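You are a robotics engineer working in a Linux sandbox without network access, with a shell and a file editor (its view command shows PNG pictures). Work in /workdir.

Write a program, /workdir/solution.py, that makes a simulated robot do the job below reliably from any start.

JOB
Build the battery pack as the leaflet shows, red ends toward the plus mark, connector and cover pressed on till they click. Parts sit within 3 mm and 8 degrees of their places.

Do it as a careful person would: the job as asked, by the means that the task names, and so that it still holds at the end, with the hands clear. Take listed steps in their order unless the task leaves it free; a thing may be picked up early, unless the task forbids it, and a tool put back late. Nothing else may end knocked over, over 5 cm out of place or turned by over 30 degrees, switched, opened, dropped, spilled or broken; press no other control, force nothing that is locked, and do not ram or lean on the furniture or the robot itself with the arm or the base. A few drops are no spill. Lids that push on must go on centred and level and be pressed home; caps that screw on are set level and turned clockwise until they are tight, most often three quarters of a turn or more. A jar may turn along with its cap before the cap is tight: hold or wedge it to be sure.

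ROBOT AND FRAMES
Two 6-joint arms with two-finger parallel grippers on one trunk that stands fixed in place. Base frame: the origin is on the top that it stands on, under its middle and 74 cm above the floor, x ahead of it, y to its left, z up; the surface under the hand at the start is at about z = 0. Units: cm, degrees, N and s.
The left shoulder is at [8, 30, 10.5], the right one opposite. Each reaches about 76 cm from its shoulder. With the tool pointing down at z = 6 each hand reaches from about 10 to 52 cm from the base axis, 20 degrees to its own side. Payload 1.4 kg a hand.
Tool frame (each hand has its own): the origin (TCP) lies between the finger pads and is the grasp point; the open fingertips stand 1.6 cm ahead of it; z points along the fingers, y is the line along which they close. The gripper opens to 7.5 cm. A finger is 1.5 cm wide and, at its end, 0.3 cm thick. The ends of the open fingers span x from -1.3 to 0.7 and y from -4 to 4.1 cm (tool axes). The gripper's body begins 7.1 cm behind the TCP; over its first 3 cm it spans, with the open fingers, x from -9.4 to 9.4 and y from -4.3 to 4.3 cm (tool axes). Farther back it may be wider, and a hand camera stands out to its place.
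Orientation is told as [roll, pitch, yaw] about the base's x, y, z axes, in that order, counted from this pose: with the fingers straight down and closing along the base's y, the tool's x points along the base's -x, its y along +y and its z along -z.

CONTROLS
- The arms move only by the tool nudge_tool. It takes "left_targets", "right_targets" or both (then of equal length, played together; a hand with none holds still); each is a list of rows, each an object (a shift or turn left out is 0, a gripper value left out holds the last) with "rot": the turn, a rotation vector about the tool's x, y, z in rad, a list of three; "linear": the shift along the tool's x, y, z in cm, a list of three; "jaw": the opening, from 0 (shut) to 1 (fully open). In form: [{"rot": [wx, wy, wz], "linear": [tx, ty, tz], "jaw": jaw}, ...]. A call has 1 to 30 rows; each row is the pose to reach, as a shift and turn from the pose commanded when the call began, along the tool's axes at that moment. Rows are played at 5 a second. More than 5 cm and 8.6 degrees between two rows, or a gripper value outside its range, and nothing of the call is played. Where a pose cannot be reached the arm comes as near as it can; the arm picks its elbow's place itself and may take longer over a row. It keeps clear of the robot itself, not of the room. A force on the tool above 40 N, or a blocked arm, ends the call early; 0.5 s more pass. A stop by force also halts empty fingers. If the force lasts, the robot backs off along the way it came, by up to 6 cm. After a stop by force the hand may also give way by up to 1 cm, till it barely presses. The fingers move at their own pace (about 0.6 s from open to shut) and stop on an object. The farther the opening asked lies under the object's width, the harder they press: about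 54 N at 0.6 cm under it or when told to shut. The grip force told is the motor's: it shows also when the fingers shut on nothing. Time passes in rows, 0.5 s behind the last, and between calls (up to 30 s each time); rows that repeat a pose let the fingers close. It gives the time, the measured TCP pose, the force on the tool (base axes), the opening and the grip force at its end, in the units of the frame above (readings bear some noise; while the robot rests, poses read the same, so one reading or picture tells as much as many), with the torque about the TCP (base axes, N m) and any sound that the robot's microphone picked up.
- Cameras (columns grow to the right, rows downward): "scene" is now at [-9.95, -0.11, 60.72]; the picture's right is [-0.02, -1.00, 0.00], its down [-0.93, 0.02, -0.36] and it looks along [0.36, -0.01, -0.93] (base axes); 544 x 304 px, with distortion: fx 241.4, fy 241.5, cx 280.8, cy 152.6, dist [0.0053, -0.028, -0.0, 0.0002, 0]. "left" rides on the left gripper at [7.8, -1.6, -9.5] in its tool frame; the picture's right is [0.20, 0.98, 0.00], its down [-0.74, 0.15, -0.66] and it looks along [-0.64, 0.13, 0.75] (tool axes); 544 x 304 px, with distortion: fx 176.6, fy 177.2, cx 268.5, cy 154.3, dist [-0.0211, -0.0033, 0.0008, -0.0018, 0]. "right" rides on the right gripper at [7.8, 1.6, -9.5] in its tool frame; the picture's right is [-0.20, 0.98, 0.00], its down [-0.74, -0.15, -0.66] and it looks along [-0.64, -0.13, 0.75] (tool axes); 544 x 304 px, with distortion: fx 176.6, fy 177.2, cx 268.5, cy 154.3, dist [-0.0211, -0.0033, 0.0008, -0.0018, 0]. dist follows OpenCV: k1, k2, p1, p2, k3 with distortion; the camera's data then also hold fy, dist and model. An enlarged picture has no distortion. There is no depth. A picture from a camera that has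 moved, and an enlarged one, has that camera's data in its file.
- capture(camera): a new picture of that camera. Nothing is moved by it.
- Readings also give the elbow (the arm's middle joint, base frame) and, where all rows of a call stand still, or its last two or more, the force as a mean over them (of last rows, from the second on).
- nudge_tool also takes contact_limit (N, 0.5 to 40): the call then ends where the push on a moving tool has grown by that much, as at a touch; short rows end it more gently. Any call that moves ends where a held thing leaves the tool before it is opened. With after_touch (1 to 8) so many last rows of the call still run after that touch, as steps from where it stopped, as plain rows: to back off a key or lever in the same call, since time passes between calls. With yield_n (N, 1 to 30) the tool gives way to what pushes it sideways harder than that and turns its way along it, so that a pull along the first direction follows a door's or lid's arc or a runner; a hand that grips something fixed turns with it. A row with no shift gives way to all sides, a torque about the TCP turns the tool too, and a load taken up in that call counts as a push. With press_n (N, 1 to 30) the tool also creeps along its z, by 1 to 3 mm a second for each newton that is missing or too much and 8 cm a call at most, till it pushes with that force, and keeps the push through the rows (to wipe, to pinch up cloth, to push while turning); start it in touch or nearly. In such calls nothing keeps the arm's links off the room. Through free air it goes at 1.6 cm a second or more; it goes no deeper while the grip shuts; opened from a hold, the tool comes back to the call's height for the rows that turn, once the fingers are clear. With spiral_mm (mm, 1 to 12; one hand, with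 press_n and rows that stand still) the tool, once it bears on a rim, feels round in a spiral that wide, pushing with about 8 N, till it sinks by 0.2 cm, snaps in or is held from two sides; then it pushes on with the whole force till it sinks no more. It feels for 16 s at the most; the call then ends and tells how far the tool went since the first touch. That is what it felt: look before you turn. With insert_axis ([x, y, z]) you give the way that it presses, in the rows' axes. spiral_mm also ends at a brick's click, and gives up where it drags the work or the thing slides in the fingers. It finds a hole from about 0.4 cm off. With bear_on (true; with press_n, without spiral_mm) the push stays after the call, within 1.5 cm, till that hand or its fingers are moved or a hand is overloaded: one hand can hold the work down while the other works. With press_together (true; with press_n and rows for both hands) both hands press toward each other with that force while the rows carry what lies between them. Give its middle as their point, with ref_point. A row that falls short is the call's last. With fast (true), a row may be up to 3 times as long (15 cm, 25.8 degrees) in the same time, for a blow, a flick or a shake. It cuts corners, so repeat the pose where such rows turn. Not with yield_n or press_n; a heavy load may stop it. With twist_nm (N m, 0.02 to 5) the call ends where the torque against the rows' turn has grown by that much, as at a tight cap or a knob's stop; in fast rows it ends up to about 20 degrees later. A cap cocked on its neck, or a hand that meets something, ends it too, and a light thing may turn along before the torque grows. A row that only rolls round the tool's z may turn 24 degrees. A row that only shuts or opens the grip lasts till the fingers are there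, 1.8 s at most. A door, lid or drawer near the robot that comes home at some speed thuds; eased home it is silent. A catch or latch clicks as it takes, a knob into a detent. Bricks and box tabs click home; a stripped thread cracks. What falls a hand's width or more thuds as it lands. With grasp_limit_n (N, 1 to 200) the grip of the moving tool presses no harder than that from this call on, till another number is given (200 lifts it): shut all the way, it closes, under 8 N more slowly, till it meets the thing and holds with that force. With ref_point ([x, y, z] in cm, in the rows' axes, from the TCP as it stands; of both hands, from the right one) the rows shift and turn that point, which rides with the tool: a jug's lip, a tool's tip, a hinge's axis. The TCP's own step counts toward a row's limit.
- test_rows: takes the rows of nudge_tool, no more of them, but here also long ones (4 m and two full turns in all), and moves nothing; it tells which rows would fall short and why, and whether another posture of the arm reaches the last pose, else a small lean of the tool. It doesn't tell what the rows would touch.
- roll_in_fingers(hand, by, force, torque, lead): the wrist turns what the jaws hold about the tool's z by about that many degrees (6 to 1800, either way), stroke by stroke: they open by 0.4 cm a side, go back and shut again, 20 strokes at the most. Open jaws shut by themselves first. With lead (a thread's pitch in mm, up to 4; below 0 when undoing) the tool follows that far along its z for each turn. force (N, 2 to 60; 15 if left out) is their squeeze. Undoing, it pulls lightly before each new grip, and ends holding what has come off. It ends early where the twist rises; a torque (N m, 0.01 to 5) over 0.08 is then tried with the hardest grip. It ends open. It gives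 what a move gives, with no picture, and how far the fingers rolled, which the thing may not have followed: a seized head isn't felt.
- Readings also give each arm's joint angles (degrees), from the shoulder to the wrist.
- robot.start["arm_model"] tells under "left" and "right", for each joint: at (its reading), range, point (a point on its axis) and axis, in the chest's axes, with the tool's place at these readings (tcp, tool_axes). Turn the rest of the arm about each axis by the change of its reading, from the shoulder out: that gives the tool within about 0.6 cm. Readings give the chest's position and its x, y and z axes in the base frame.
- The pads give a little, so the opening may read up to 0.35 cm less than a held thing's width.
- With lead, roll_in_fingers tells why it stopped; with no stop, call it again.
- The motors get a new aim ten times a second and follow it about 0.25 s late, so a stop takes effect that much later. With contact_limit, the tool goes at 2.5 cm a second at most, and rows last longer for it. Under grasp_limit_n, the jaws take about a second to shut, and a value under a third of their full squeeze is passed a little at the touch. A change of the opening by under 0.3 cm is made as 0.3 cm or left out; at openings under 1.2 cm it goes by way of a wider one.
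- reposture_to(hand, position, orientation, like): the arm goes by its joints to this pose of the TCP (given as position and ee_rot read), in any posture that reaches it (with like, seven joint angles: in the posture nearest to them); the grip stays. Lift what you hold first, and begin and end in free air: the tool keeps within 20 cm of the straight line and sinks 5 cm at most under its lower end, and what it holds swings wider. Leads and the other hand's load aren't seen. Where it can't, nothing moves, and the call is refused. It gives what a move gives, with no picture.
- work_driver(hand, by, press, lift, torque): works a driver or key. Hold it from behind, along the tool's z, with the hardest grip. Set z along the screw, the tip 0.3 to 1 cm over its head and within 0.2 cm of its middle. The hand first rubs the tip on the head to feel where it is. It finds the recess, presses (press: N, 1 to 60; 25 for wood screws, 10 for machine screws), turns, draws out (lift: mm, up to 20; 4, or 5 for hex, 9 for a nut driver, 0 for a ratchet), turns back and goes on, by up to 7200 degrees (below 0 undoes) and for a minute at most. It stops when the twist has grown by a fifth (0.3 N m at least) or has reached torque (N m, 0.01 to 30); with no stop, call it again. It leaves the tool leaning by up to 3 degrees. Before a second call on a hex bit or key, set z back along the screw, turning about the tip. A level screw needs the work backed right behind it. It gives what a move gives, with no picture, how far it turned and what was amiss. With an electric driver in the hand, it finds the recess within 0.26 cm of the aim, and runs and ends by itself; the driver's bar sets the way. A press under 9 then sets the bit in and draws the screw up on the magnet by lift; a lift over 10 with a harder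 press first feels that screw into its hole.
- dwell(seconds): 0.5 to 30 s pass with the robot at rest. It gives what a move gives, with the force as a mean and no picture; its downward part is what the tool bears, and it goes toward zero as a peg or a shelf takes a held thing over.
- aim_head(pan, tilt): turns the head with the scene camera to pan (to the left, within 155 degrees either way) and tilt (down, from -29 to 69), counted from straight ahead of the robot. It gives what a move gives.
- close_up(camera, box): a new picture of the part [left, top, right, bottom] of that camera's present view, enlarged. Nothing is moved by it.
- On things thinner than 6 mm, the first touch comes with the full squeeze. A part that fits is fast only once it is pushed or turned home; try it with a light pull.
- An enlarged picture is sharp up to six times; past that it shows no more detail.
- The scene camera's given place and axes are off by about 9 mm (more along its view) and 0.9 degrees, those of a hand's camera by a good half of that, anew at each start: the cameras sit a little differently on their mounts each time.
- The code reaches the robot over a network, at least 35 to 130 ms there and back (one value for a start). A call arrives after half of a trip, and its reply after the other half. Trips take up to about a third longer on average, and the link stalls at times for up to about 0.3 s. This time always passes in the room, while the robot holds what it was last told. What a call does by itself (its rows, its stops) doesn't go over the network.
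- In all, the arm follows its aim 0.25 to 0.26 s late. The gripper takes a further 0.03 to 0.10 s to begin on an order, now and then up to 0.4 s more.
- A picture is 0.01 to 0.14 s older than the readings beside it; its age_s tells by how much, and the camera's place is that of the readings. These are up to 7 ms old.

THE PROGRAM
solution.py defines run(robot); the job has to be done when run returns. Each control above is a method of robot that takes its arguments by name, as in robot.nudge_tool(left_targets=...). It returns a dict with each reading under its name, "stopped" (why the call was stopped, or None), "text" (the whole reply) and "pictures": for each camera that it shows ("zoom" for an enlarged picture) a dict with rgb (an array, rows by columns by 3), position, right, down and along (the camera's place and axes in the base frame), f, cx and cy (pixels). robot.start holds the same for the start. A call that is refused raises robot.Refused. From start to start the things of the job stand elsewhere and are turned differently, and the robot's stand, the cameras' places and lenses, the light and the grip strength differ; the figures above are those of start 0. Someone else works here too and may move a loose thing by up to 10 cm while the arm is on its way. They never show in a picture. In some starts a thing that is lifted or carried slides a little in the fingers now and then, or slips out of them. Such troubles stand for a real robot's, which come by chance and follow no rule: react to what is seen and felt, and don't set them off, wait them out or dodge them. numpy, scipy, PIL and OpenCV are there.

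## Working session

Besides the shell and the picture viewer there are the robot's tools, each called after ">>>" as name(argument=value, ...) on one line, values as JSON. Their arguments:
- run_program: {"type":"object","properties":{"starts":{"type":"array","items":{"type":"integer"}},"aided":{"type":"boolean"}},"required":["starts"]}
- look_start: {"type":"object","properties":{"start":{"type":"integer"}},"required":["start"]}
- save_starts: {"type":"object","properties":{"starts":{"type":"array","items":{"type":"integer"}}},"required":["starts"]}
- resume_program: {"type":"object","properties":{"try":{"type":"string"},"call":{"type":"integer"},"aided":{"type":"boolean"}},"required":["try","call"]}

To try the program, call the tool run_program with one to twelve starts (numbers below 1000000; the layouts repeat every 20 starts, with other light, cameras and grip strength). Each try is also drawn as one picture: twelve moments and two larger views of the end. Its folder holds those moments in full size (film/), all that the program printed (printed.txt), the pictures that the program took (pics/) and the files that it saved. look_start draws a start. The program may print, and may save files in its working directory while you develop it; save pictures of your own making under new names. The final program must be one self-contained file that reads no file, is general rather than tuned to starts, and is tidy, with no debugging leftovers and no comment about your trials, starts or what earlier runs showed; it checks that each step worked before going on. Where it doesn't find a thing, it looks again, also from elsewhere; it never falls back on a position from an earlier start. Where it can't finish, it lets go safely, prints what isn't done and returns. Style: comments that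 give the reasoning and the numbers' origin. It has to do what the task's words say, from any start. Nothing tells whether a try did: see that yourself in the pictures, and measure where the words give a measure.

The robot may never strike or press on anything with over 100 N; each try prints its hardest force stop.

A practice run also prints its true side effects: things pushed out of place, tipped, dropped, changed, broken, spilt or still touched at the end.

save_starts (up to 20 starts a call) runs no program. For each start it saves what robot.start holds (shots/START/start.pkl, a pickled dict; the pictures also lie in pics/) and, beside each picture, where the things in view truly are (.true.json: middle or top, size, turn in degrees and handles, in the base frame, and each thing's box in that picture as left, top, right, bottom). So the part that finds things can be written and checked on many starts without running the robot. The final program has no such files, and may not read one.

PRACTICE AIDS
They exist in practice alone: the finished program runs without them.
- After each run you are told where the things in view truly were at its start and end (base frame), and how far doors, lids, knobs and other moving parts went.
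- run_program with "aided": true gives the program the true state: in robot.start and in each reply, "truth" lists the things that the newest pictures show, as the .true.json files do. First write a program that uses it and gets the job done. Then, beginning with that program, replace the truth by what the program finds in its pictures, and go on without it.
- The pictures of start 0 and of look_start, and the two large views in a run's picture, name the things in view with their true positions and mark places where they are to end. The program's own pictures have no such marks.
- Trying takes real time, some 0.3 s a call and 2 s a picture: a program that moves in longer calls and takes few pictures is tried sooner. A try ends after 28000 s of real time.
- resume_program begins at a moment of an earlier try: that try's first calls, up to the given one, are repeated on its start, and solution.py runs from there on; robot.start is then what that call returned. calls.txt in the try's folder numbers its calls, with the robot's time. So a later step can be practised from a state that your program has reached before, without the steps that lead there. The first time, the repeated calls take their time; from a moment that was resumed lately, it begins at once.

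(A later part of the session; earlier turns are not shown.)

```bash
cd /workdir; cat dev/src/30_arm.py
```

```text
# -------------------------------------------------------------------------------- arms

JOINTS = [0, 1, 3, 4, 5, 6]         # the third of the seven readings belongs to no joint
FULL_GAP, WIDE = 7.5, 7.2
# Joints 2 to 5 with the hand pointing down, 12 cm up and 24 or 15 cm from the arm's base.
DRAWN_IN = np.array([[2.6, 103, 74.3, 90], [-17.2, 120.3, 76.9, 90]])
PARKED = np.r_[-65, DRAWN_IN[0], 0]         # swung outward, clear of the head's view


def skew(vectors):
    return np.cross(np.eye(3), vectors[..., None, :])


class Linkage:
    """An arm's joints as the robot reads them. Works on whole stacks of poses."""

    def __init__(self, start, side):
        model, chest = start["arm_model"][side], start["chest position"]
        self.at, self.range, self.points, axes = (
            np.array(model[key])[JOINTS] for key in ("at", "range", "point", "axis"))
        self.points, self.axes = self.points + chest, unit(axes)
        self.tool = frame(np.add(model["tcp"], chest),
                          Rotation.from_matrix(np.transpose(model["tool_axes"])).as_matrix())

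    def forward(self, joints):
        """The tool's poses, and their shift and turn for a degree of each joint."""
        change = np.radians(joints - self.at)[..., None, None]
        cross = skew(self.axes)
        links = np.tile(np.eye(4), joints.shape + (1, 1))
        links[..., :3, :3] += np.sin(change) * cross + (1 - np.cos(change)) * (cross @ cross)
        links[..., :3, 3] = self.points - (links[..., :3, :3] @ self.points[..., None])[..., 0]
        for i in range(1, 6):
            links[:, i] = links[:, i - 1] @ links[:, i]
        poses = links[:, 5] @ self.tool
        axes = (links[..., :3, :3] @ self.axes[..., None])[..., 0]
        points = (links[..., :3, :3] @ self.points[..., None])[..., 0] + links[..., :3, 3]
        shifts = np.radians(np.cross(axes, poses[:, None, :3, 3] - points))
        return poses, np.concatenate([shifts, axes], 2).transpose(0, 2, 1)

    def inverse(self, goals):
        """Joint angles for the goals, and the degrees left to the nearest joint's end
        (below 0 where a goal is out of reach)."""
        offset = goals[:, :2, 3] - self.points[0, :2]
        bearing = np.degrees(np.arctan2(offset[:, 1], offset[:, 0]))
        yaw = np.degrees(np.arctan2(-goals[:, 0, 1], goals[:, 1, 1]))
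        joints = np.tile([0., 25, 85, 60, 90, 0], (len(goals), 1))
        sense = np.sign(self.axes[0, 2])        # the left arm is the right one's mirror image
        joints[:, 0], joints[:, 5] = sense * bearing, sense * ((bearing - yaw + 180) % 360 - 180)
        weight = np.array([1, 1, 1, .3, .3, .3])        # a degree counts as 3 mm
        for _ in range(25):
            poses, jacobian = self.forward(joints)
            miss, jacobian = between(poses, goals) * weight, jacobian * weight[:, None]
            back = jacobian.transpose(0, 2, 1)
            step = np.linalg.solve(back @ jacobian + 1e-4 * np.eye(6), back @ miss[..., None])
            step = step[..., 0] / np.maximum(1, np.abs(step).max(1) / 15)
            joints = np.clip(joints + step, *self.range.T)
            if np.abs(step).max() < 1e-3:
                break
        room = np.minimum(joints - self.range[:, 0], self.range[:, 1] - joints).min(1)
        return joints, np.where(norm(miss, axis=1) < .02, room, -1)


class Arm:
    """One arm: where its hand truly is, and how to bring it somewhere."""

    # What the readings may be off by: the base's place, each joint's zero, the hand's seat
    # on the wrist, and the sag of the three lifting joints for 30 cm of reach.
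    DOUBT = np.r_[1.5, 1.5, .2, 1.5, 1, 1.5, 3, 2.5, 2.5, .4, .4, .3, .7, .7, 1, .5, .5, .5]
    PLAY = np.array([.07, .07, .07, .15, .15, .15])         # left over by the gears' play

    def __init__(self, rig, side):
        self.rig, self.side = rig, side
        self.linkage = Linkage(rig.readings, side)
        self.commanded = self.read
        self.mount = inv(self.read) @ camera_pose(rig.readings["pictures"][side])
        self.stiffness, self.evidence = np.diag(1 / self.DOUBT ** 2), np.zeros(len(self.DOUBT))
        self.last_joints, self.last_rest = self.joints, np.zeros(6)
        self.load = self.grip = None        # the held part, and its pose in the tool frame
        self.met_jig = False

    # -- readings

    def reading(self, name):
        return self.rig.readings[f"{self.side}_{name}"]

    @property
    def read(self):
        axes = Rotation.from_euler("xyz", self.reading("ee_rot"), degrees=True).as_matrix()
        return frame(self.reading("position"), axes @ np.diag([-1, 1, -1]))

    @property
    def joints(self):
        return np.array(self.reading("joint angles"))[JOINTS]

    @property
    def gap(self):
        return self.reading("finger_gap")

    def grips(self, width):
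        """The pads give by up to 0.35 cm, and empty fingers shut to nothing."""
        return max(width - .4, .05) < self.gap < width + .25

    # -- from readings to the truth and back

    def error_terms(self, joints):
        poses, jacobian = self.linkage.forward(joints)
        seat = np.zeros_like(jacobian)
        seat[:, :3, :3] = seat[:, 3:, 3:] = poses[:, :3, :3]
        reach = norm(poses[:, :2, 3] - self.linkage.points[0, :2], axis=1)[:, None, None]
        base = np.broadcast_to(np.eye(6, 3), (len(joints), 6, 3))
        return np.concatenate([base, jacobian, seat, jacobian[..., 1:4] * (reach / 30 - 1)], 2)

    def error(self, joints):
        """Shift and turn from the read to the true hand. What the fitted terms left
        unexplained at the last look still holds nearby."""
        near = np.exp(-.5 * np.sum(((joints - self.last_joints) / 15) ** 2, 1))
        fitted = np.linalg.solve(self.stiffness, self.evidence)
        return self.error_terms(joints) @ fitted + near[:, None] * self.last_rest

    def learn(self, true_hand):
        """Takes in where a look at the jig has shown the hand to be."""
        joints = self.joints[None]
        terms, seen = self.error_terms(joints)[0], between(self.read, inv(self.rig.base) @ true_hand)
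        # A second look from the same posture tells nothing new about the terms.
        if not self.evidence.any() or norm(joints - self.last_joints) > 6:
            self.stiffness += terms.T @ (terms / self.PLAY[:, None] ** 2)
            self.evidence += terms.T @ (seen / self.PLAY ** 2)
        self.last_joints = joints[0]
        self.last_rest = seen - terms @ np.linalg.solve(self.stiffness, self.evidence)

    def move_origin(self, by):
        """Takes in that the TCP lies elsewhere than thought, seen from the hand's camera."""
        self.mount = frame(-by) @ self.mount
        self.evidence += self.stiffness[:, 9:12] @ by       # the terms of the hand's seat

    @property
    def hand(self):
        return self.rig.base @ moved(self.read, self.error(self.joints[None])[0])

    @property
    def fingers(self):
        return fingers_shape(round(max(self.gap, 0), 2)), self.hand

    @property
    def tips(self):
        return carry(self.hand, hand_points(self.gap)[0])

    @property
    def limbs(self):
        """The arm's rough bulk, for what it hides from the head's camera."""
        wrist = carry(self.read, np.array([[-4.4, 0, -24], [-2, 0, -2]]))
        ends = [self.linkage.points[1], np.array(self.reading("elbow")), *wrist]
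        return Shape([rod(a, b, 7) for a, b in zip(ends, ends[1:])]), self.rig.base

    def look(self, points=None, zoom=1.):
        return self.rig.look(self.side, self.hand @ self.mount, points, zoom)

    def hands_at(self, joints):
        return self.rig.base @ moved(self.linkage.forward(joints)[0], self.error(joints))

    def solve(self, hands):
        """Readings, joint angles and room to the joints' ends with the hand at these poses."""
        readings = goals = inv(self.rig.base) @ hands
        joints, room = self.linkage.inverse(goals)
        for _ in range(2):
            readings = moved(goals, -self.error(joints))
            joints, room = self.linkage.inverse(readings)
        return readings, joints, room

    # -- moving

    def rows(self, poses, longest=(4.5, 8)):
        """Poses on straight lines from the commanded pose through the given ones."""
        rows = [self.commanded]
        for pose in poses:
            start, step = rows[-1], between(rows[-1], pose)
            count = int(np.ceil(max(norm(step[:3]) / longest[0], norm(step[3:]) / longest[1], 1)))
            rows += [moved(start, step * (i + 1) / count) for i in range(count)]
        return rows[1:]

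    def targets(self, rows, gap=None):
        jaw = {} if gap is None else {"jaw": float(np.clip(gap / FULL_GAP, 0, 1))}
        steps = between(np.eye(4), inv(self.commanded) @ np.array(rows))
        return {f"{self.side}_targets": [
            {"linear": step[:3].tolist(), "rot": np.radians(step[3:]).tolist(), **jaw}
            for step in steps]}

    def play(self, poses, gap=None, longest=(4.5, 8), **options):
        """Commands read poses; true if nothing stopped the arm short of the last one."""
        rows = self.rows(poses, longest)
        while rows:
            batch, rows = rows[:30], rows[30:]
            reply = self.rig.call("nudge_tool", **self.targets(batch, gap), **options)
            short = re.search(r"as far as the arm can:([^(]*)(.*)", reply["text"])
            stopped = reply["stopped"] or short and (
                str(len(batch)) in re.findall(r"\d+", short[1]) or "would meet" in short[2])
            self.commanded = batch[-1]
            if stopped:
                self.relax()
            if self.load and gap is None and not self.grips(self.load.kind.span(inv(self.grip))):
                name, self.load = self.load.kind.name, None
                raise Trouble(f"the {name} has slipped out of the fingers")
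            if stopped:
                return False
        return True

    def relax(self):
        """Commands the pose that is read. That takes the force off whatever the hand bears
        on; and after a press or a stop it is the only way to know the command again."""
        self.commanded = self.read
        try:
            self.rig.call("reposture_to", hand=self.side, position=self.reading("position"),
                          orientation=self.reading("ee_rot"), like=self.reading("joint angles"))
        except self.rig.robot.Refused:
            pass

    def set_gap(self, gap, **options):
        self.play([self.commanded] * 2, gap, **options)

    def shift(self, by, gap=None, **options):
        """A straight move from the commanded pose."""
        return self.play([shifted(self.commanded, np.asarray(by) @ self.rig.base[:3, :3])],
                         gap, **options)

    def trim(self, hand, tolerance=.05):
        """Brings the hand exactly to a pose nearby.

        A joint sticks up to 0.5 degrees short of its aim and then jumps, so the aim is
        moved on by most of what is missing till the readings agree.
        """
        goal = self.solve(hand[None])[0][0]
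        lead = between(goal, self.commanded)
        for attempt in range(7):
            miss = between(self.read, goal)
            if norm(miss[:2]) < tolerance and abs(miss[2]) < .18 and norm(miss[3:]) < .45:
                break
            lead = np.clip(lead + .7 * miss, -.6, .6) if attempt or norm(miss[:3]) < .6 else 0 * miss
            if not self.play([moved(goal, lead)] * 2, longest=(.8, 4)):
                raise Trouble("the hand was stopped short of its place")
        note("   trimmed", between(self.read, goal)) if norm(between(self.read, goal)[:3]) > .25 else 0
        if norm(between(self.read, goal)[:3]) > .5:
            self.relax()
            raise Trouble("something holds the hand off its place")


class Rig:
    """The robot: its calls, its newest readings and its cameras."""

    def __init__(self, robot):
        self.robot, self.readings = robot, dict(robot.start)
        self.cameras = robot.start["pictures"]
        self.tints = {name: table_colour(picture) for name, picture in self.cameras.items()}
        self.base, self.latched = HERE, False
        self.mishaps = Trouble, robot.Refused
        self.arms = [Arm(self, side) for side in ("left", "right")]

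    def call(self, name, **arguments):
        reply = getattr(self.robot, name)(**arguments)
        self.readings.update(reply)
        # A catch snaps as it takes and pops as it lets go.
        for sound in re.findall("snap|click|pop", "".join(re.findall("heard:.*", reply["text"]))):
            self.latched = sound != "pop"
        return reply

    def look(self, camera, pose=None, points=None, zoom=1.):
        """A view from the camera at this pose, enlarged round the points (or all over)."""
        wide = self.cameras[camera]
        size = np.array(wide["rgb"].shape[1::-1], float)
        low, high, extent = np.zeros(2), size, size / zoom
        boxes = [[*low, *high]] if points is None and zoom > 1 else []
        if points is not None:
            local = carry(inv(pose), points)
            flat = np.clip(local[:, :2] / np.maximum(local[:, 2:], .1), -1.8, 1.8)
            flat *= 1 + wide["dist"][0] * np.sum(flat ** 2, 1, keepdims=True)
            pixels = np.clip(wide["f"] * flat + (wide["cx"], wide["cy"]), 0, size)
            low, high = pixels.min(0), pixels.max(0)
        # As few tiles as cover it, overlapping by a twentieth.
        count = np.ceil(np.maximum((high - low) / extent - .05, .01) / .95 - 1e-6).astype(int)
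        places = [(a + b) / 2 + (np.arange(n) - (n - 1) / 2) * .95 * e - e / 2
                  for a, b, n, e in zip(low, high, count, extent)]
        for corner in itertools.product(*places):
            corner = np.clip(corner, 0, size - extent)
            boxes.append([*corner, *(corner + extent)])
        tiles = [self.call("close_up", camera=camera, box=list(map(float, box)))["pictures"]["zoom"]
                 for box in boxes]
        picture = stitched(tiles)
        pixels = picture["rgb"][::5, ::5].reshape(-1, 3) / self.tints[camera]
        bare = pixels[(norm(chroma(pixels), axis=1) < .06) & (pixels[:, 1] > .7), 1]
        level = np.percentile(bare, 65) if len(bare) > len(pixels) / 20 else 1.2
        return View(picture, self.tints[camera] * level,
                    self.base @ camera_pose(tiles[0]) if pose is None else pose)
```

```bash
cd /workdir; sed -n 1,380p dev/src/40_job.py
```

```text
# ------------------------------------------------------------------------------- parts

SAFE = 4.6          # what travels stays this high; the pack reaches to 3.3
TROUBLES = 16       # so many, and the job is given up
# Where a part is tried, along and across its seat; the lead-ins catch 0.12 to each side.
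TAPS = [(0, 0), (0, 0), (-.14, 0), (.14, 0), (0, .16), (0, -.16), (-.28, 0), (.28, 0),
        (-.14, .16), (.14, -.16), (-.14, -.16), (.14, .16)]
TABLE_GRID = np.moveaxis(np.mgrid[-30:16, -40:41, :1][..., 0], 0, -1).astype(float)
HALF_TURN = turn(180 * Z)


class Kind:
    """A sort of part: how to know it, hold it and set it in.

    depth: how far the fingertips reach down its sides. slides: places for them along it,
    toward the camera, the best first. entry: the height that its foot has to clear.
    proud: felt to stay higher than this over its seat, it has caught on a wall.
    room: how much wider than the part the fingers may open at the seat. catch: how high
    its catch, if it has one, holds it over its seat till it is pressed.
    """

    def __init__(self, name, shape, key, depth, slides, entry, proud, room=.8, catch=0, keyed=False):
        self.name, self.shape, self.key, self.entry, self.proud = name, shape, key, entry, proud
        self.release, self.catch = shape.size[1] + room, catch
        self.turns = [HERE] if keyed else [HERE, HALF_TURN]
        self.width, self.halo = shape.size[1], Shape([centred(shape.size + .4, WHITE)])
        holds = [(yaw, slide, .5 * rank) for yaw in (0, 180) for rank, slide in enumerate(slides)]
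        if shape.size[0] < 5:       # a short part can be shifted about by its ends, too
            holds += [(90, 0, 1), (-90, 0, 1)]
        grasps, costs = [], []
        for (yaw, slide, cost), lean in itertools.product(holds, (0, 8, -8, 16, -16, 25, -25, 34, -34)):
            # Leaning about the closing line gains reach; the tip's lower corner keeps its depth.
            height = shape.high[2] - depth + np.ptp(TIP_X) / 2 * abs(np.sin(np.radians(lean)))
            grasps.append(turn(yaw * Z) @ frame((slide, 0, height), np.diag([1, -1, -1]))
                          @ turn(lean * Y) @ frame(-TIP_MIDDLE))
            costs.append(cost + (lean / 14) ** 2)
        self.grasps, self.costs = np.array(grasps), np.array(costs)
        self.endwise = np.abs(self.grasps[:, 0, 1]) > .5

    def span(self, grasp):
        """The part's size between the fingers."""
        return np.abs(grasp[:3, 1]) @ self.shape.size

    def opening(self, grasp):
        """Wide enough to clear the lugs and cradles that parts stand in."""
        return min(self.span(grasp) + 2.2, WIDE)

    def raised(self, poses, height=SAFE):
        """The poses with the part's foot at a height."""
        foot = carry(poses, self.shape.box)[..., 2].min(-1)
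        return shifted(poses, np.maximum(height - foot, 0)[..., None] * Z)


class Part:
    def __init__(self, kind, pose):
        self.kind, self.pose = kind, pose
        self.home = pose            # where it last stood free


BOARD = Kind("board", board_shape(), GREEN, .72, (0, 2.4, -2.4, 4.5, -4.5), RIM, .5)
PLATES = {name: Kind(f"{name} plate", plate_shape(colour), colour, .72, (0, .6, -.6), RIM, .5)
          for name, colour in (("blue", BLUE), ("white", WHITE), ("red", RED))}
CELL = Kind("cell", cell_shape(), TEAL, 1.22, (0, .8, -.8), FLOOR + 1.8, .85, room=.35, keyed=True)
CONNECTOR = Kind("connector", connector_shape(), YELLOW, .7, (0, .5, -.5), SOCKET_RIM, .4, catch=.15)
COVER = Kind("cover", cover_shape(), RED, .85, (0, 2, 4, -2, 6), FLOOR + 1.8, .6, catch=.15, keyed=True)

# The leaflet's steps, each with its parts and their seats. The plus mark is at -y.
TO_PLUS = turn(-90 * Z)
STEPS = [
    [Part(BOARD, frame((BOARD_X, 0, FLOOR + .9)) @ TO_PLUS)],
    [Part(PLATES[name], frame((-.365, PLATE_PITCH * place, FLOOR + .9)))
     for name, place in (("blue", 1.5), ("white", .5), ("white", -.5), ("red", -1.5))],
    [Part(CELL, frame((RIB_X + CHANNEL_PITCH * x, PLATE_PITCH * y, FLOOR + .9)) @ TO_PLUS)
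     for x in (.5, -.5) for y in (1, 0, -1)],
    [Part(CONNECTOR, frame((0, SOCKET_Y, FLOOR + .8)))],
    [Part(COVER, frame((0, 0, RIM + .6)) @ TO_PLUS)],
]


def things(parts):
    return [(part.kind.shape, part.pose) for part in parts]


def around(shape, pose, margin):
    return carry(pose, shape.box + margin * np.sign(shape.box))


# --------------------------------------------------------------------------------- job

class Job:
    def __init__(self, robot):
        self.rig = Rig(robot)
        self.open = [seat for step in STEPS for seat in step]
        self.loose, self.built = [], []
        self.unchecked = None       # arm, seat and hand pose of a part just set in
        self.pads, self.leaflets = [], []
        self.clearings = None       # the bare table round each point of TABLE_GRID
        self.busy = None
        self.head_mount = None      # from the head camera's read pose to its true one
        self.failures = []          # arms and hand poses that have gone wrong
        self.phantoms = []          # parts that a close look didn't find where they seemed to be

    def others(self, *but):
        """Everything on the table that is known."""
        return [(JIG, HERE), *self.pads, *things(p for p in self.loose + self.built if p not in but)]

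    @property
    def tall(self):
        return [*self.leaflets, (ROBOT, self.rig.base)]

    # -- looking

    def find_jig(self, view):
        """Fixes the frame on the jig, and learns the head camera's mount from it."""
        search, told = Search(view, [TABLE_TOP]), view.pose
        search.hide([arm.limbs for arm in self.rig.arms])
        found = search.find(JIG, JIG_BLUE, lambda p: norm(p, axis=1) < 75)
        if not found or found[0][1] < .6:
            raise Trouble("the jig isn't to be seen")
        fit = Fit(JIG, found[0][0], [view], [], (.7, .7, 1, .03, .03, 1.5), reaches=(14, 6, 2.5))
        # The camera's own place is the less sure one: the jig stands on the table.
        sight = fit.pose[:3, 3] - view.eye
        self.rig.base = inv(shifted(fit.pose, -sight * fit.pose[2, 3] / sight[2]))
        view.pose = inv(fit.pose) @ told
        self.head_mount = inv(self.rig.base @ told) @ view.pose
        self.pads, self.leaflets = list(search.pads()), list(search.leaflets())

    def survey(self):
        """Looks over the table with the head's camera."""
        self.park()
        self.rig.call("aim_head", pan=0, tilt=60)
        view = self.rig.look("scene", zoom=2.85)
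        if self.head_mount is None:
            self.find_jig(view)
        else:
            view.pose = view.pose @ self.head_mount
        self.loose = []
        self.clearings = self.collect(view, [arm.limbs for arm in self.rig.arms]).clearings(TABLE_GRID)

    def fit_loose(self, kind, guess, view, others, doubt=1):
        """Fits a part that rests on its foot; the long cover may lie aslant on a mat's edge."""
        spread = (.3, .3, .3, .03, 1.5, 2) if kind is COVER else (.2, .2, .003, .03, .2, 3)
        reach = max(doubt * view.f / norm(guess[:3, 3] - view.eye) / 2, 5)
        return Fit(kind.shape, guess, [view], others, np.multiply(spread, (doubt, doubt, 1, 1, 1, 1)),
                   guess, (reach, max(reach / 3, 4), 2.5))

    def identify(self, search, kind, region, others):
        """Fits of a kind in a view, the surest first. Their merit is the share of colour
        times the share of edges that fit."""
        found = []
        # Shade can hide a white plate's end, so plates are also tried farther along.
        slides = (0, 1, -1, 2, -2) if kind.key == WHITE else (0,)
        for pose, share in search.find(kind.shape, kind.key, region)[:9]:
            fit = max((self.fit_loose(kind, guess, search.view, others)
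                       for guess in pose @ frame(np.outer(slides, X))), key=lambda fit: fit.quality)
            found.append((share * fit.quality, fit))
        note("   identify", kind.name, [(round(float(m), 2), *p.pose[:2, 3].round(1).tolist()) for m, p in found])
        return sorted(found, key=lambda f: -f[0])

    def collect(self, view, hidden):
        """Adds the parts that are still wanted and that a view shows."""
        search = Search(view, [TABLE_TOP, *self.pads])
        search.hide([*hidden, (JIG, HERE), *self.tall, *things(self.built)])
        # Large parts first: their red and white is then not taken for a plate's.
        for kind in (COVER, CELL, BOARD, CONNECTOR, *PLATES.values()):
            search.hide([(p.kind.halo, p.pose) for p in self.loose])
            count = sum(seat.kind is kind for seat in self.open) - len(self.known(kind))
            if count > 0:
                found = self.identify(search, kind, self.near_work, self.others())
                self.loose += [Part(kind, fit.pose) for merit, fit in found
                               if self.credible(kind, fit.pose, merit)][:count]
        return search

    def credible(self, kind, pose, merit):
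        """True parts reach a merit of 0.27, look-alikes 0.23. More is asked where a close
        look has found nothing before, and nothing can stand inside the jig."""
        doubts = sum(p.kind is kind and norm(between(p.pose, pose)[:3]) < 3 for p in self.phantoms)
        return merit > .24 + .1 * doubts and JIG.clearance(HERE, carry(pose, kind.shape.box)).min() > -.3

    def look_round(self, arm):
        self.collect(arm.look(zoom=1.9), [arm.fingers, *[a.limbs for a in self.rig.arms if a is not arm]])

    def known(self, kind):
        return [part for part in self.loose if part.kind is kind]

    def comb(self, kind):
        """Looks for a part with the hands' cameras, from all round each arm's foot."""
        for arm, swing in itertools.product(self.rig.arms, (130, 90, 50, 10, -30)):
            self.take_turn(arm)
            self.swing(arm, np.r_[swing, DRAWN_IN[1], 0])
            self.look_round(arm)
            if self.known(kind):
                return
        raise Trouble(f"no {kind.name} is to be seen")

    def near_work(self, points):
        return (norm(points, axis=1) < 46) & (carry(inv(self.rig.base), points)[:, 0] > -8)

    def calibrate(self, arm):
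        """Finds where the hand's camera sits, from the fingers in its picture."""
        for gap, spread, reaches in ((7., (.4, .4, .3, .5, .5, .5), (40, 16, 6, 3)),
                                     (1.5, (.1, .1, .05, .1, .1, .1), (8, 3))):
            arm.set_gap(gap)
            shape, hand = arm.fingers
            view = arm.look(carry(hand, np.array(list(itertools.product(
                (-3, 1.5), (-gap / 2 - 2, gap / 2 + 2), (-3, 2.5))))), 2.3)
            fit = Fit(shape, hand, [view], self.others(), spread, frame(hand[:3, 3]), reaches)
            if fit.quality < .3:
                raise Trouble("the fingers aren't to be made out")
            arm.mount = inv(fit.pose) @ view.pose

    def anchor(self, arm, view):
        """Corrects a hand camera's view by the jig in it; gives the hand's true pose."""
        shape, sway, others = JIG, np.repeat((.3, 1), 3), self.others()[1:]
        if any(part and part.kind is COVER for part in (arm.load, *self.built)):
            # The cover's edges look like the case's, and the strip left to see tells little.
            shape, sway, others = BED, .4 * sway, [(CASE, HERE), *others]

        def fitted(doubt, reaches):
            hand = view.pose @ inv(arm.mount)
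            held = [(arm.load.kind.shape, hand @ arm.grip)] if arm.load else []
            return Fit(shape, HERE, [view], [(arm.fingers[0], hand), *held, *others],
                       doubt * sway, frame(hand[:3, 3]), reaches)

        fit = fitted(1, (16, 6, 3))
        if fit.quality < .55:       # the case's many parallel edges can be taken for each other
            fit = max(fit, fitted(2, (32, 12, 6, 3)), key=lambda fit: fit.quality)
        view.pose = inv(fit.pose) @ view.pose
        fit = fitted(.2, (2.5,))
        view.pose = inv(fit.pose) @ view.pose
        if fit.quality < .25:
            raise Trouble("the jig isn't to be made out")
        return view.pose @ inv(arm.mount)

    def sight_jig(self, arm, view):
        arm.learn(self.anchor(arm, view))

    def touch_jig(self, arm):
        """Pictures tell the fingers' distance from the camera to 3 mm only. A look while
        they stand on the case's floor tells it better."""
        poses = np.array([seat.pose for seat in STEPS[2]])
        cost = self.efforts(arm, CELL, CELL.grasps, poses, []) + CELL.costs
        place, grasp = np.unravel_index(cost.argmin(), cost.shape)
        hand = poses[place] @ CELL.grasps[grasp]
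        self.travel(arm, shifted(hand, 3 * Z), 0)
        self.sight_jig(arm, self.look_at_tips(arm))
        arm.trim(shifted(hand, .8 * Z), .1)
        arm.shift(-2.4 * Z, longest=(.4, 8))
        view = self.look_at_tips(arm)
        hand = self.anchor(arm, view)
        tip = min(carry(hand, hand_points(0)[0]), key=lambda point: point[2])
        ray = tip - view.eye
        note("   touch", round(tip[2] - FLOOR, 2))
        if abs(tip[2] - FLOOR) < .6:
            arm.move_origin(ray / ray[2] * (FLOOR - tip[2]) @ hand[:3, :3])
        arm.relax()
        self.rise(arm)

    def meet_jig(self, arm):
        """An arm's first looks at the jig, from three postures, teach it its errors."""
        stands = np.array([frame((x, y, 10)) @ turn(yaw * Z) @ turn((180 + lean) * Y)
                           for x, y, yaw, lean in itertools.product(
                               (-12, -4, 0), (-9, 0, 9), range(-90, 91, 30), (0, -15, -30))])
        cameras = stands @ arm.mount
        cost = np.array([angle(c[:3, 2], -c[:3, 3]) for c in cameras]) / 10
        # The black fingers are measured at the first stand, clear of the black case and cover.
        eyes, tips = cameras[:, None, :3, 3], carry(stands, np.array([(0, 0, TIP), (-3, 0, -2)]))
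        ground = eyes + (tips - eyes) * eyes[..., 2:] / (eyes - tips)[..., 2:]
        dark = [(JIG, HERE), *things(p for p in self.loose if p.kind is COVER)]
        shaded = np.min([shape.clearance(pose, ground).min(1) for shape, pose in dark], 0) < 4
        for first in (True, False, False):
            _, joints, room = arm.solve(stands)
            best = np.argmin(cost + 100 * (room < 6) + 20 * first * shaded)
            self.travel(arm, stands[best])
            if first:
                self.calibrate(arm)
                view = arm.look()
                found = Search(view, [TABLE_TOP]).find(JIG, JIG_BLUE, lambda p: norm(p, axis=1) < 20)
                if not found:
                    raise Trouble("the hand's camera doesn't see the jig")
                view = arm.rig.look(arm.side, inv(found[0][0]) @ view.pose, around(JIG, HERE, 1), 1.8)
                view.pose = inv(Fit(JIG, HERE, [view], [], (.4, .4, .6, 3, 3, 2),
                                    reaches=(24, 10, 4)).pose) @ view.pose
            else:
                view = arm.look(around(JIG, HERE, 0), 1.8)
            self.sight_jig(arm, view)
            cost += 6 * np.exp(-(norm(joints - joints[best], axis=1) / 50) ** 2)
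        self.touch_jig(arm)
        arm.met_jig = True

    def sight_part(self, arm, part, view):
        """Finds a loose part's pose anew in a view of the hand's camera: by its colours, and
        by its edges alone, as a face in the arm's shadow loses its colour. True if it lies
        about where it was thought to; otherwise its grasp has to be planned again."""
        kind, before, others = part.kind, part.pose, [arm.fingers, *self.others(part)]
        search = Search(view, [TABLE_TOP, *self.pads])
        search.hide([arm.fingers])
        found = self.identify(search, kind, lambda p: kind.shape.clearance(before, p) < 2, others)
        fits = [fit for _, fit in found if not any(
            norm(between(twin.pose, fit.pose)[:3]) < 1.5 for twin in self.known(kind) if twin is not part)]
        fit = max([*fits[:1], self.fit_loose(kind, before, view, others, 2.5)], key=lambda fit: fit.quality)
        note("   sighted", [round(float(f.quality), 2) for f in (*fits[:1], fit)], between(before, fit.pose))
        if fit.quality > .35:
            part.pose = max((fit.pose @ t for t in kind.turns), key=lambda p: p[:3, 0] @ before[:3, 0])
            return norm(between(before, part.pose) / (2.5, 2.5, 2.5, 15, 15, 15)) < 1
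        count = len(self.known(kind))
        self.loose.remove(part)
        self.phantoms.append(part)
        self.look_round(arm)
        if len(self.known(kind)) < count:
            raise Trouble(f"the {kind.name} isn't where it was")
        return False

    def sight_load(self, arm, view, first=False):
        """Finds how the held part sits in the fingers. One view tells too little of its depth
        and pitch; those are kept as they were when it was taken. Between the pads it can only
        slide along, so a later look moves it across only if that fits much better."""
        kind, pose = arm.load.kind, arm.hand @ arm.grip
        closing, up = arm.hand[:3, 1], pose[:3, 2]
        pivot = frame(carry(arm.hand, (TIP - .3) * Z), np.c_[np.cross(closing, up), closing, up])
        free, slid = (Fit(kind.shape, pose, [view], [arm.fingers, *self.others()], spread, pivot)
                      for spread in ((.15, .04, .003, .03, .03, .3), (.2, .002, .003, .02, .02, .02)))
        fit = free if first or free.quality > slid.quality + .2 else slid
        note("   load q%.2f" % fit.quality, fit.step[:6], "FREE" * (fit is free and not first))
        if fit.quality < .1:
            raise Trouble(f"the {kind.name} isn't to be made out in the fingers")
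        arm.grip = inv(arm.hand) @ fit.pose

    def still_there(self, arm, part):
        """A last look from right over a part: someone else may have moved it meanwhile."""
        view = self.look_at_tips(arm, part.kind)
        fit = self.fit_loose(part.kind, part.pose, view, [arm.fingers, *self.others(part)])
        note("   last %s q%.2f n%d" % (part.kind.name, fit.quality, fit.count), between(part.pose, fit.pose))
        return fit.quality > .1

    def look_at_tips(self, arm, kind=CELL):
        """One picture of the fingertips, a part's near half and what lies round them."""
        half = min(kind.shape.size[0] / 2, 5.5)
        return arm.look(carry(arm.hand, np.array([(half + 1, 0, 2), (-1, 0, 2)])), 2.)

    # -- planning

    def efforts(self, arm, kind, grasps, poses, obstacles):
        """What each grasp costs at each pose; without end where it can't be had."""
        hands = (poses[:, None] @ grasps).reshape(-1, 4, 4)
        above = (kind.raised(poses)[:, None] @ grasps).reshape(-1, 4, 4)
        readings, joints, room = arm.solve(np.vstack([hands, above]))
        room = room.reshape(2, -1).min(0)
        cost = np.where(room > 3, np.maximum(10 - room, 0) / 4, np.inf)
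        # With the elbow bent by over 135 degrees the gripper comes close to its own arm.
        cost += np.maximum(joints[:len(hands), 2] - 135, 0) / 2
        for failed, hand in self.failures:
            if failed is arm:
                cost += 5 * np.exp(-np.sum((between(hands, hand) / (3, 3, 3, 25, 25, 25)) ** 2, 1))
        able = np.flatnonzero(np.isfinite(cost))
        fingers, body = (np.array(points)[able % len(grasps)]
                         for points in zip(*[hand_points(kind.opening(grasp)) for grasp in grasps]))
        for at, points, keep, group in (
                (hands, fingers, .4, [*obstacles, *self.leaflets]),
                (hands, body, 1.5, [*obstacles, *self.leaflets, TABLE_TOP]),
                (readings, np.hstack([fingers, body]), 1., [(ROBOT, HERE)])):
            points = carry(at[able], points)
            clear = np.min([shape.clearance(pose, points, 1.5).min(1) for shape, pose in group], 0)
            cost[able] += np.where(clear > keep - 1, 12 * np.maximum(keep - clear, 0), np.inf)
        return cost.reshape(len(poses), -1)

    def clear_places(self, part):
        """Poses in which a part could stand on the bare table, the nearest to the jig first."""
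        shape = part.kind.shape
        # The fingers want 2 cm round it; the table counts as clear along its middle line.
        line = np.linspace(-.5, .5, 7)[:, None] * shape.size[0] * X
        spots = TABLE_GRID[::2, ::6][self.clearings[::2, ::6] > 2 + shape.size[1] / 2]
        poses = (frame(spots - shape.low[2] * Z)[:, None] @ turn(np.arange(0, 360, 45)[:, None] * Z)).reshape(-1, 4, 4)
        cells = np.round(carry(poses, line) - TABLE_GRID[0, 0]).astype(int)
        room = self.clearings[tuple(np.clip(cells[..., i], 0, n - 1) for i, n in enumerate(self.clearings.shape))]
        known = np.min([s.clearance(p, carry(poses, line), 5).min(1) for s, p in self.others(part)], 0)
        poses = poses[np.minimum(room.min(1), known) > 2 + shape.size[1] / 2]
        return poses[np.argsort(norm(poses[:, :2, 3], axis=1), kind="stable")][:240]
```

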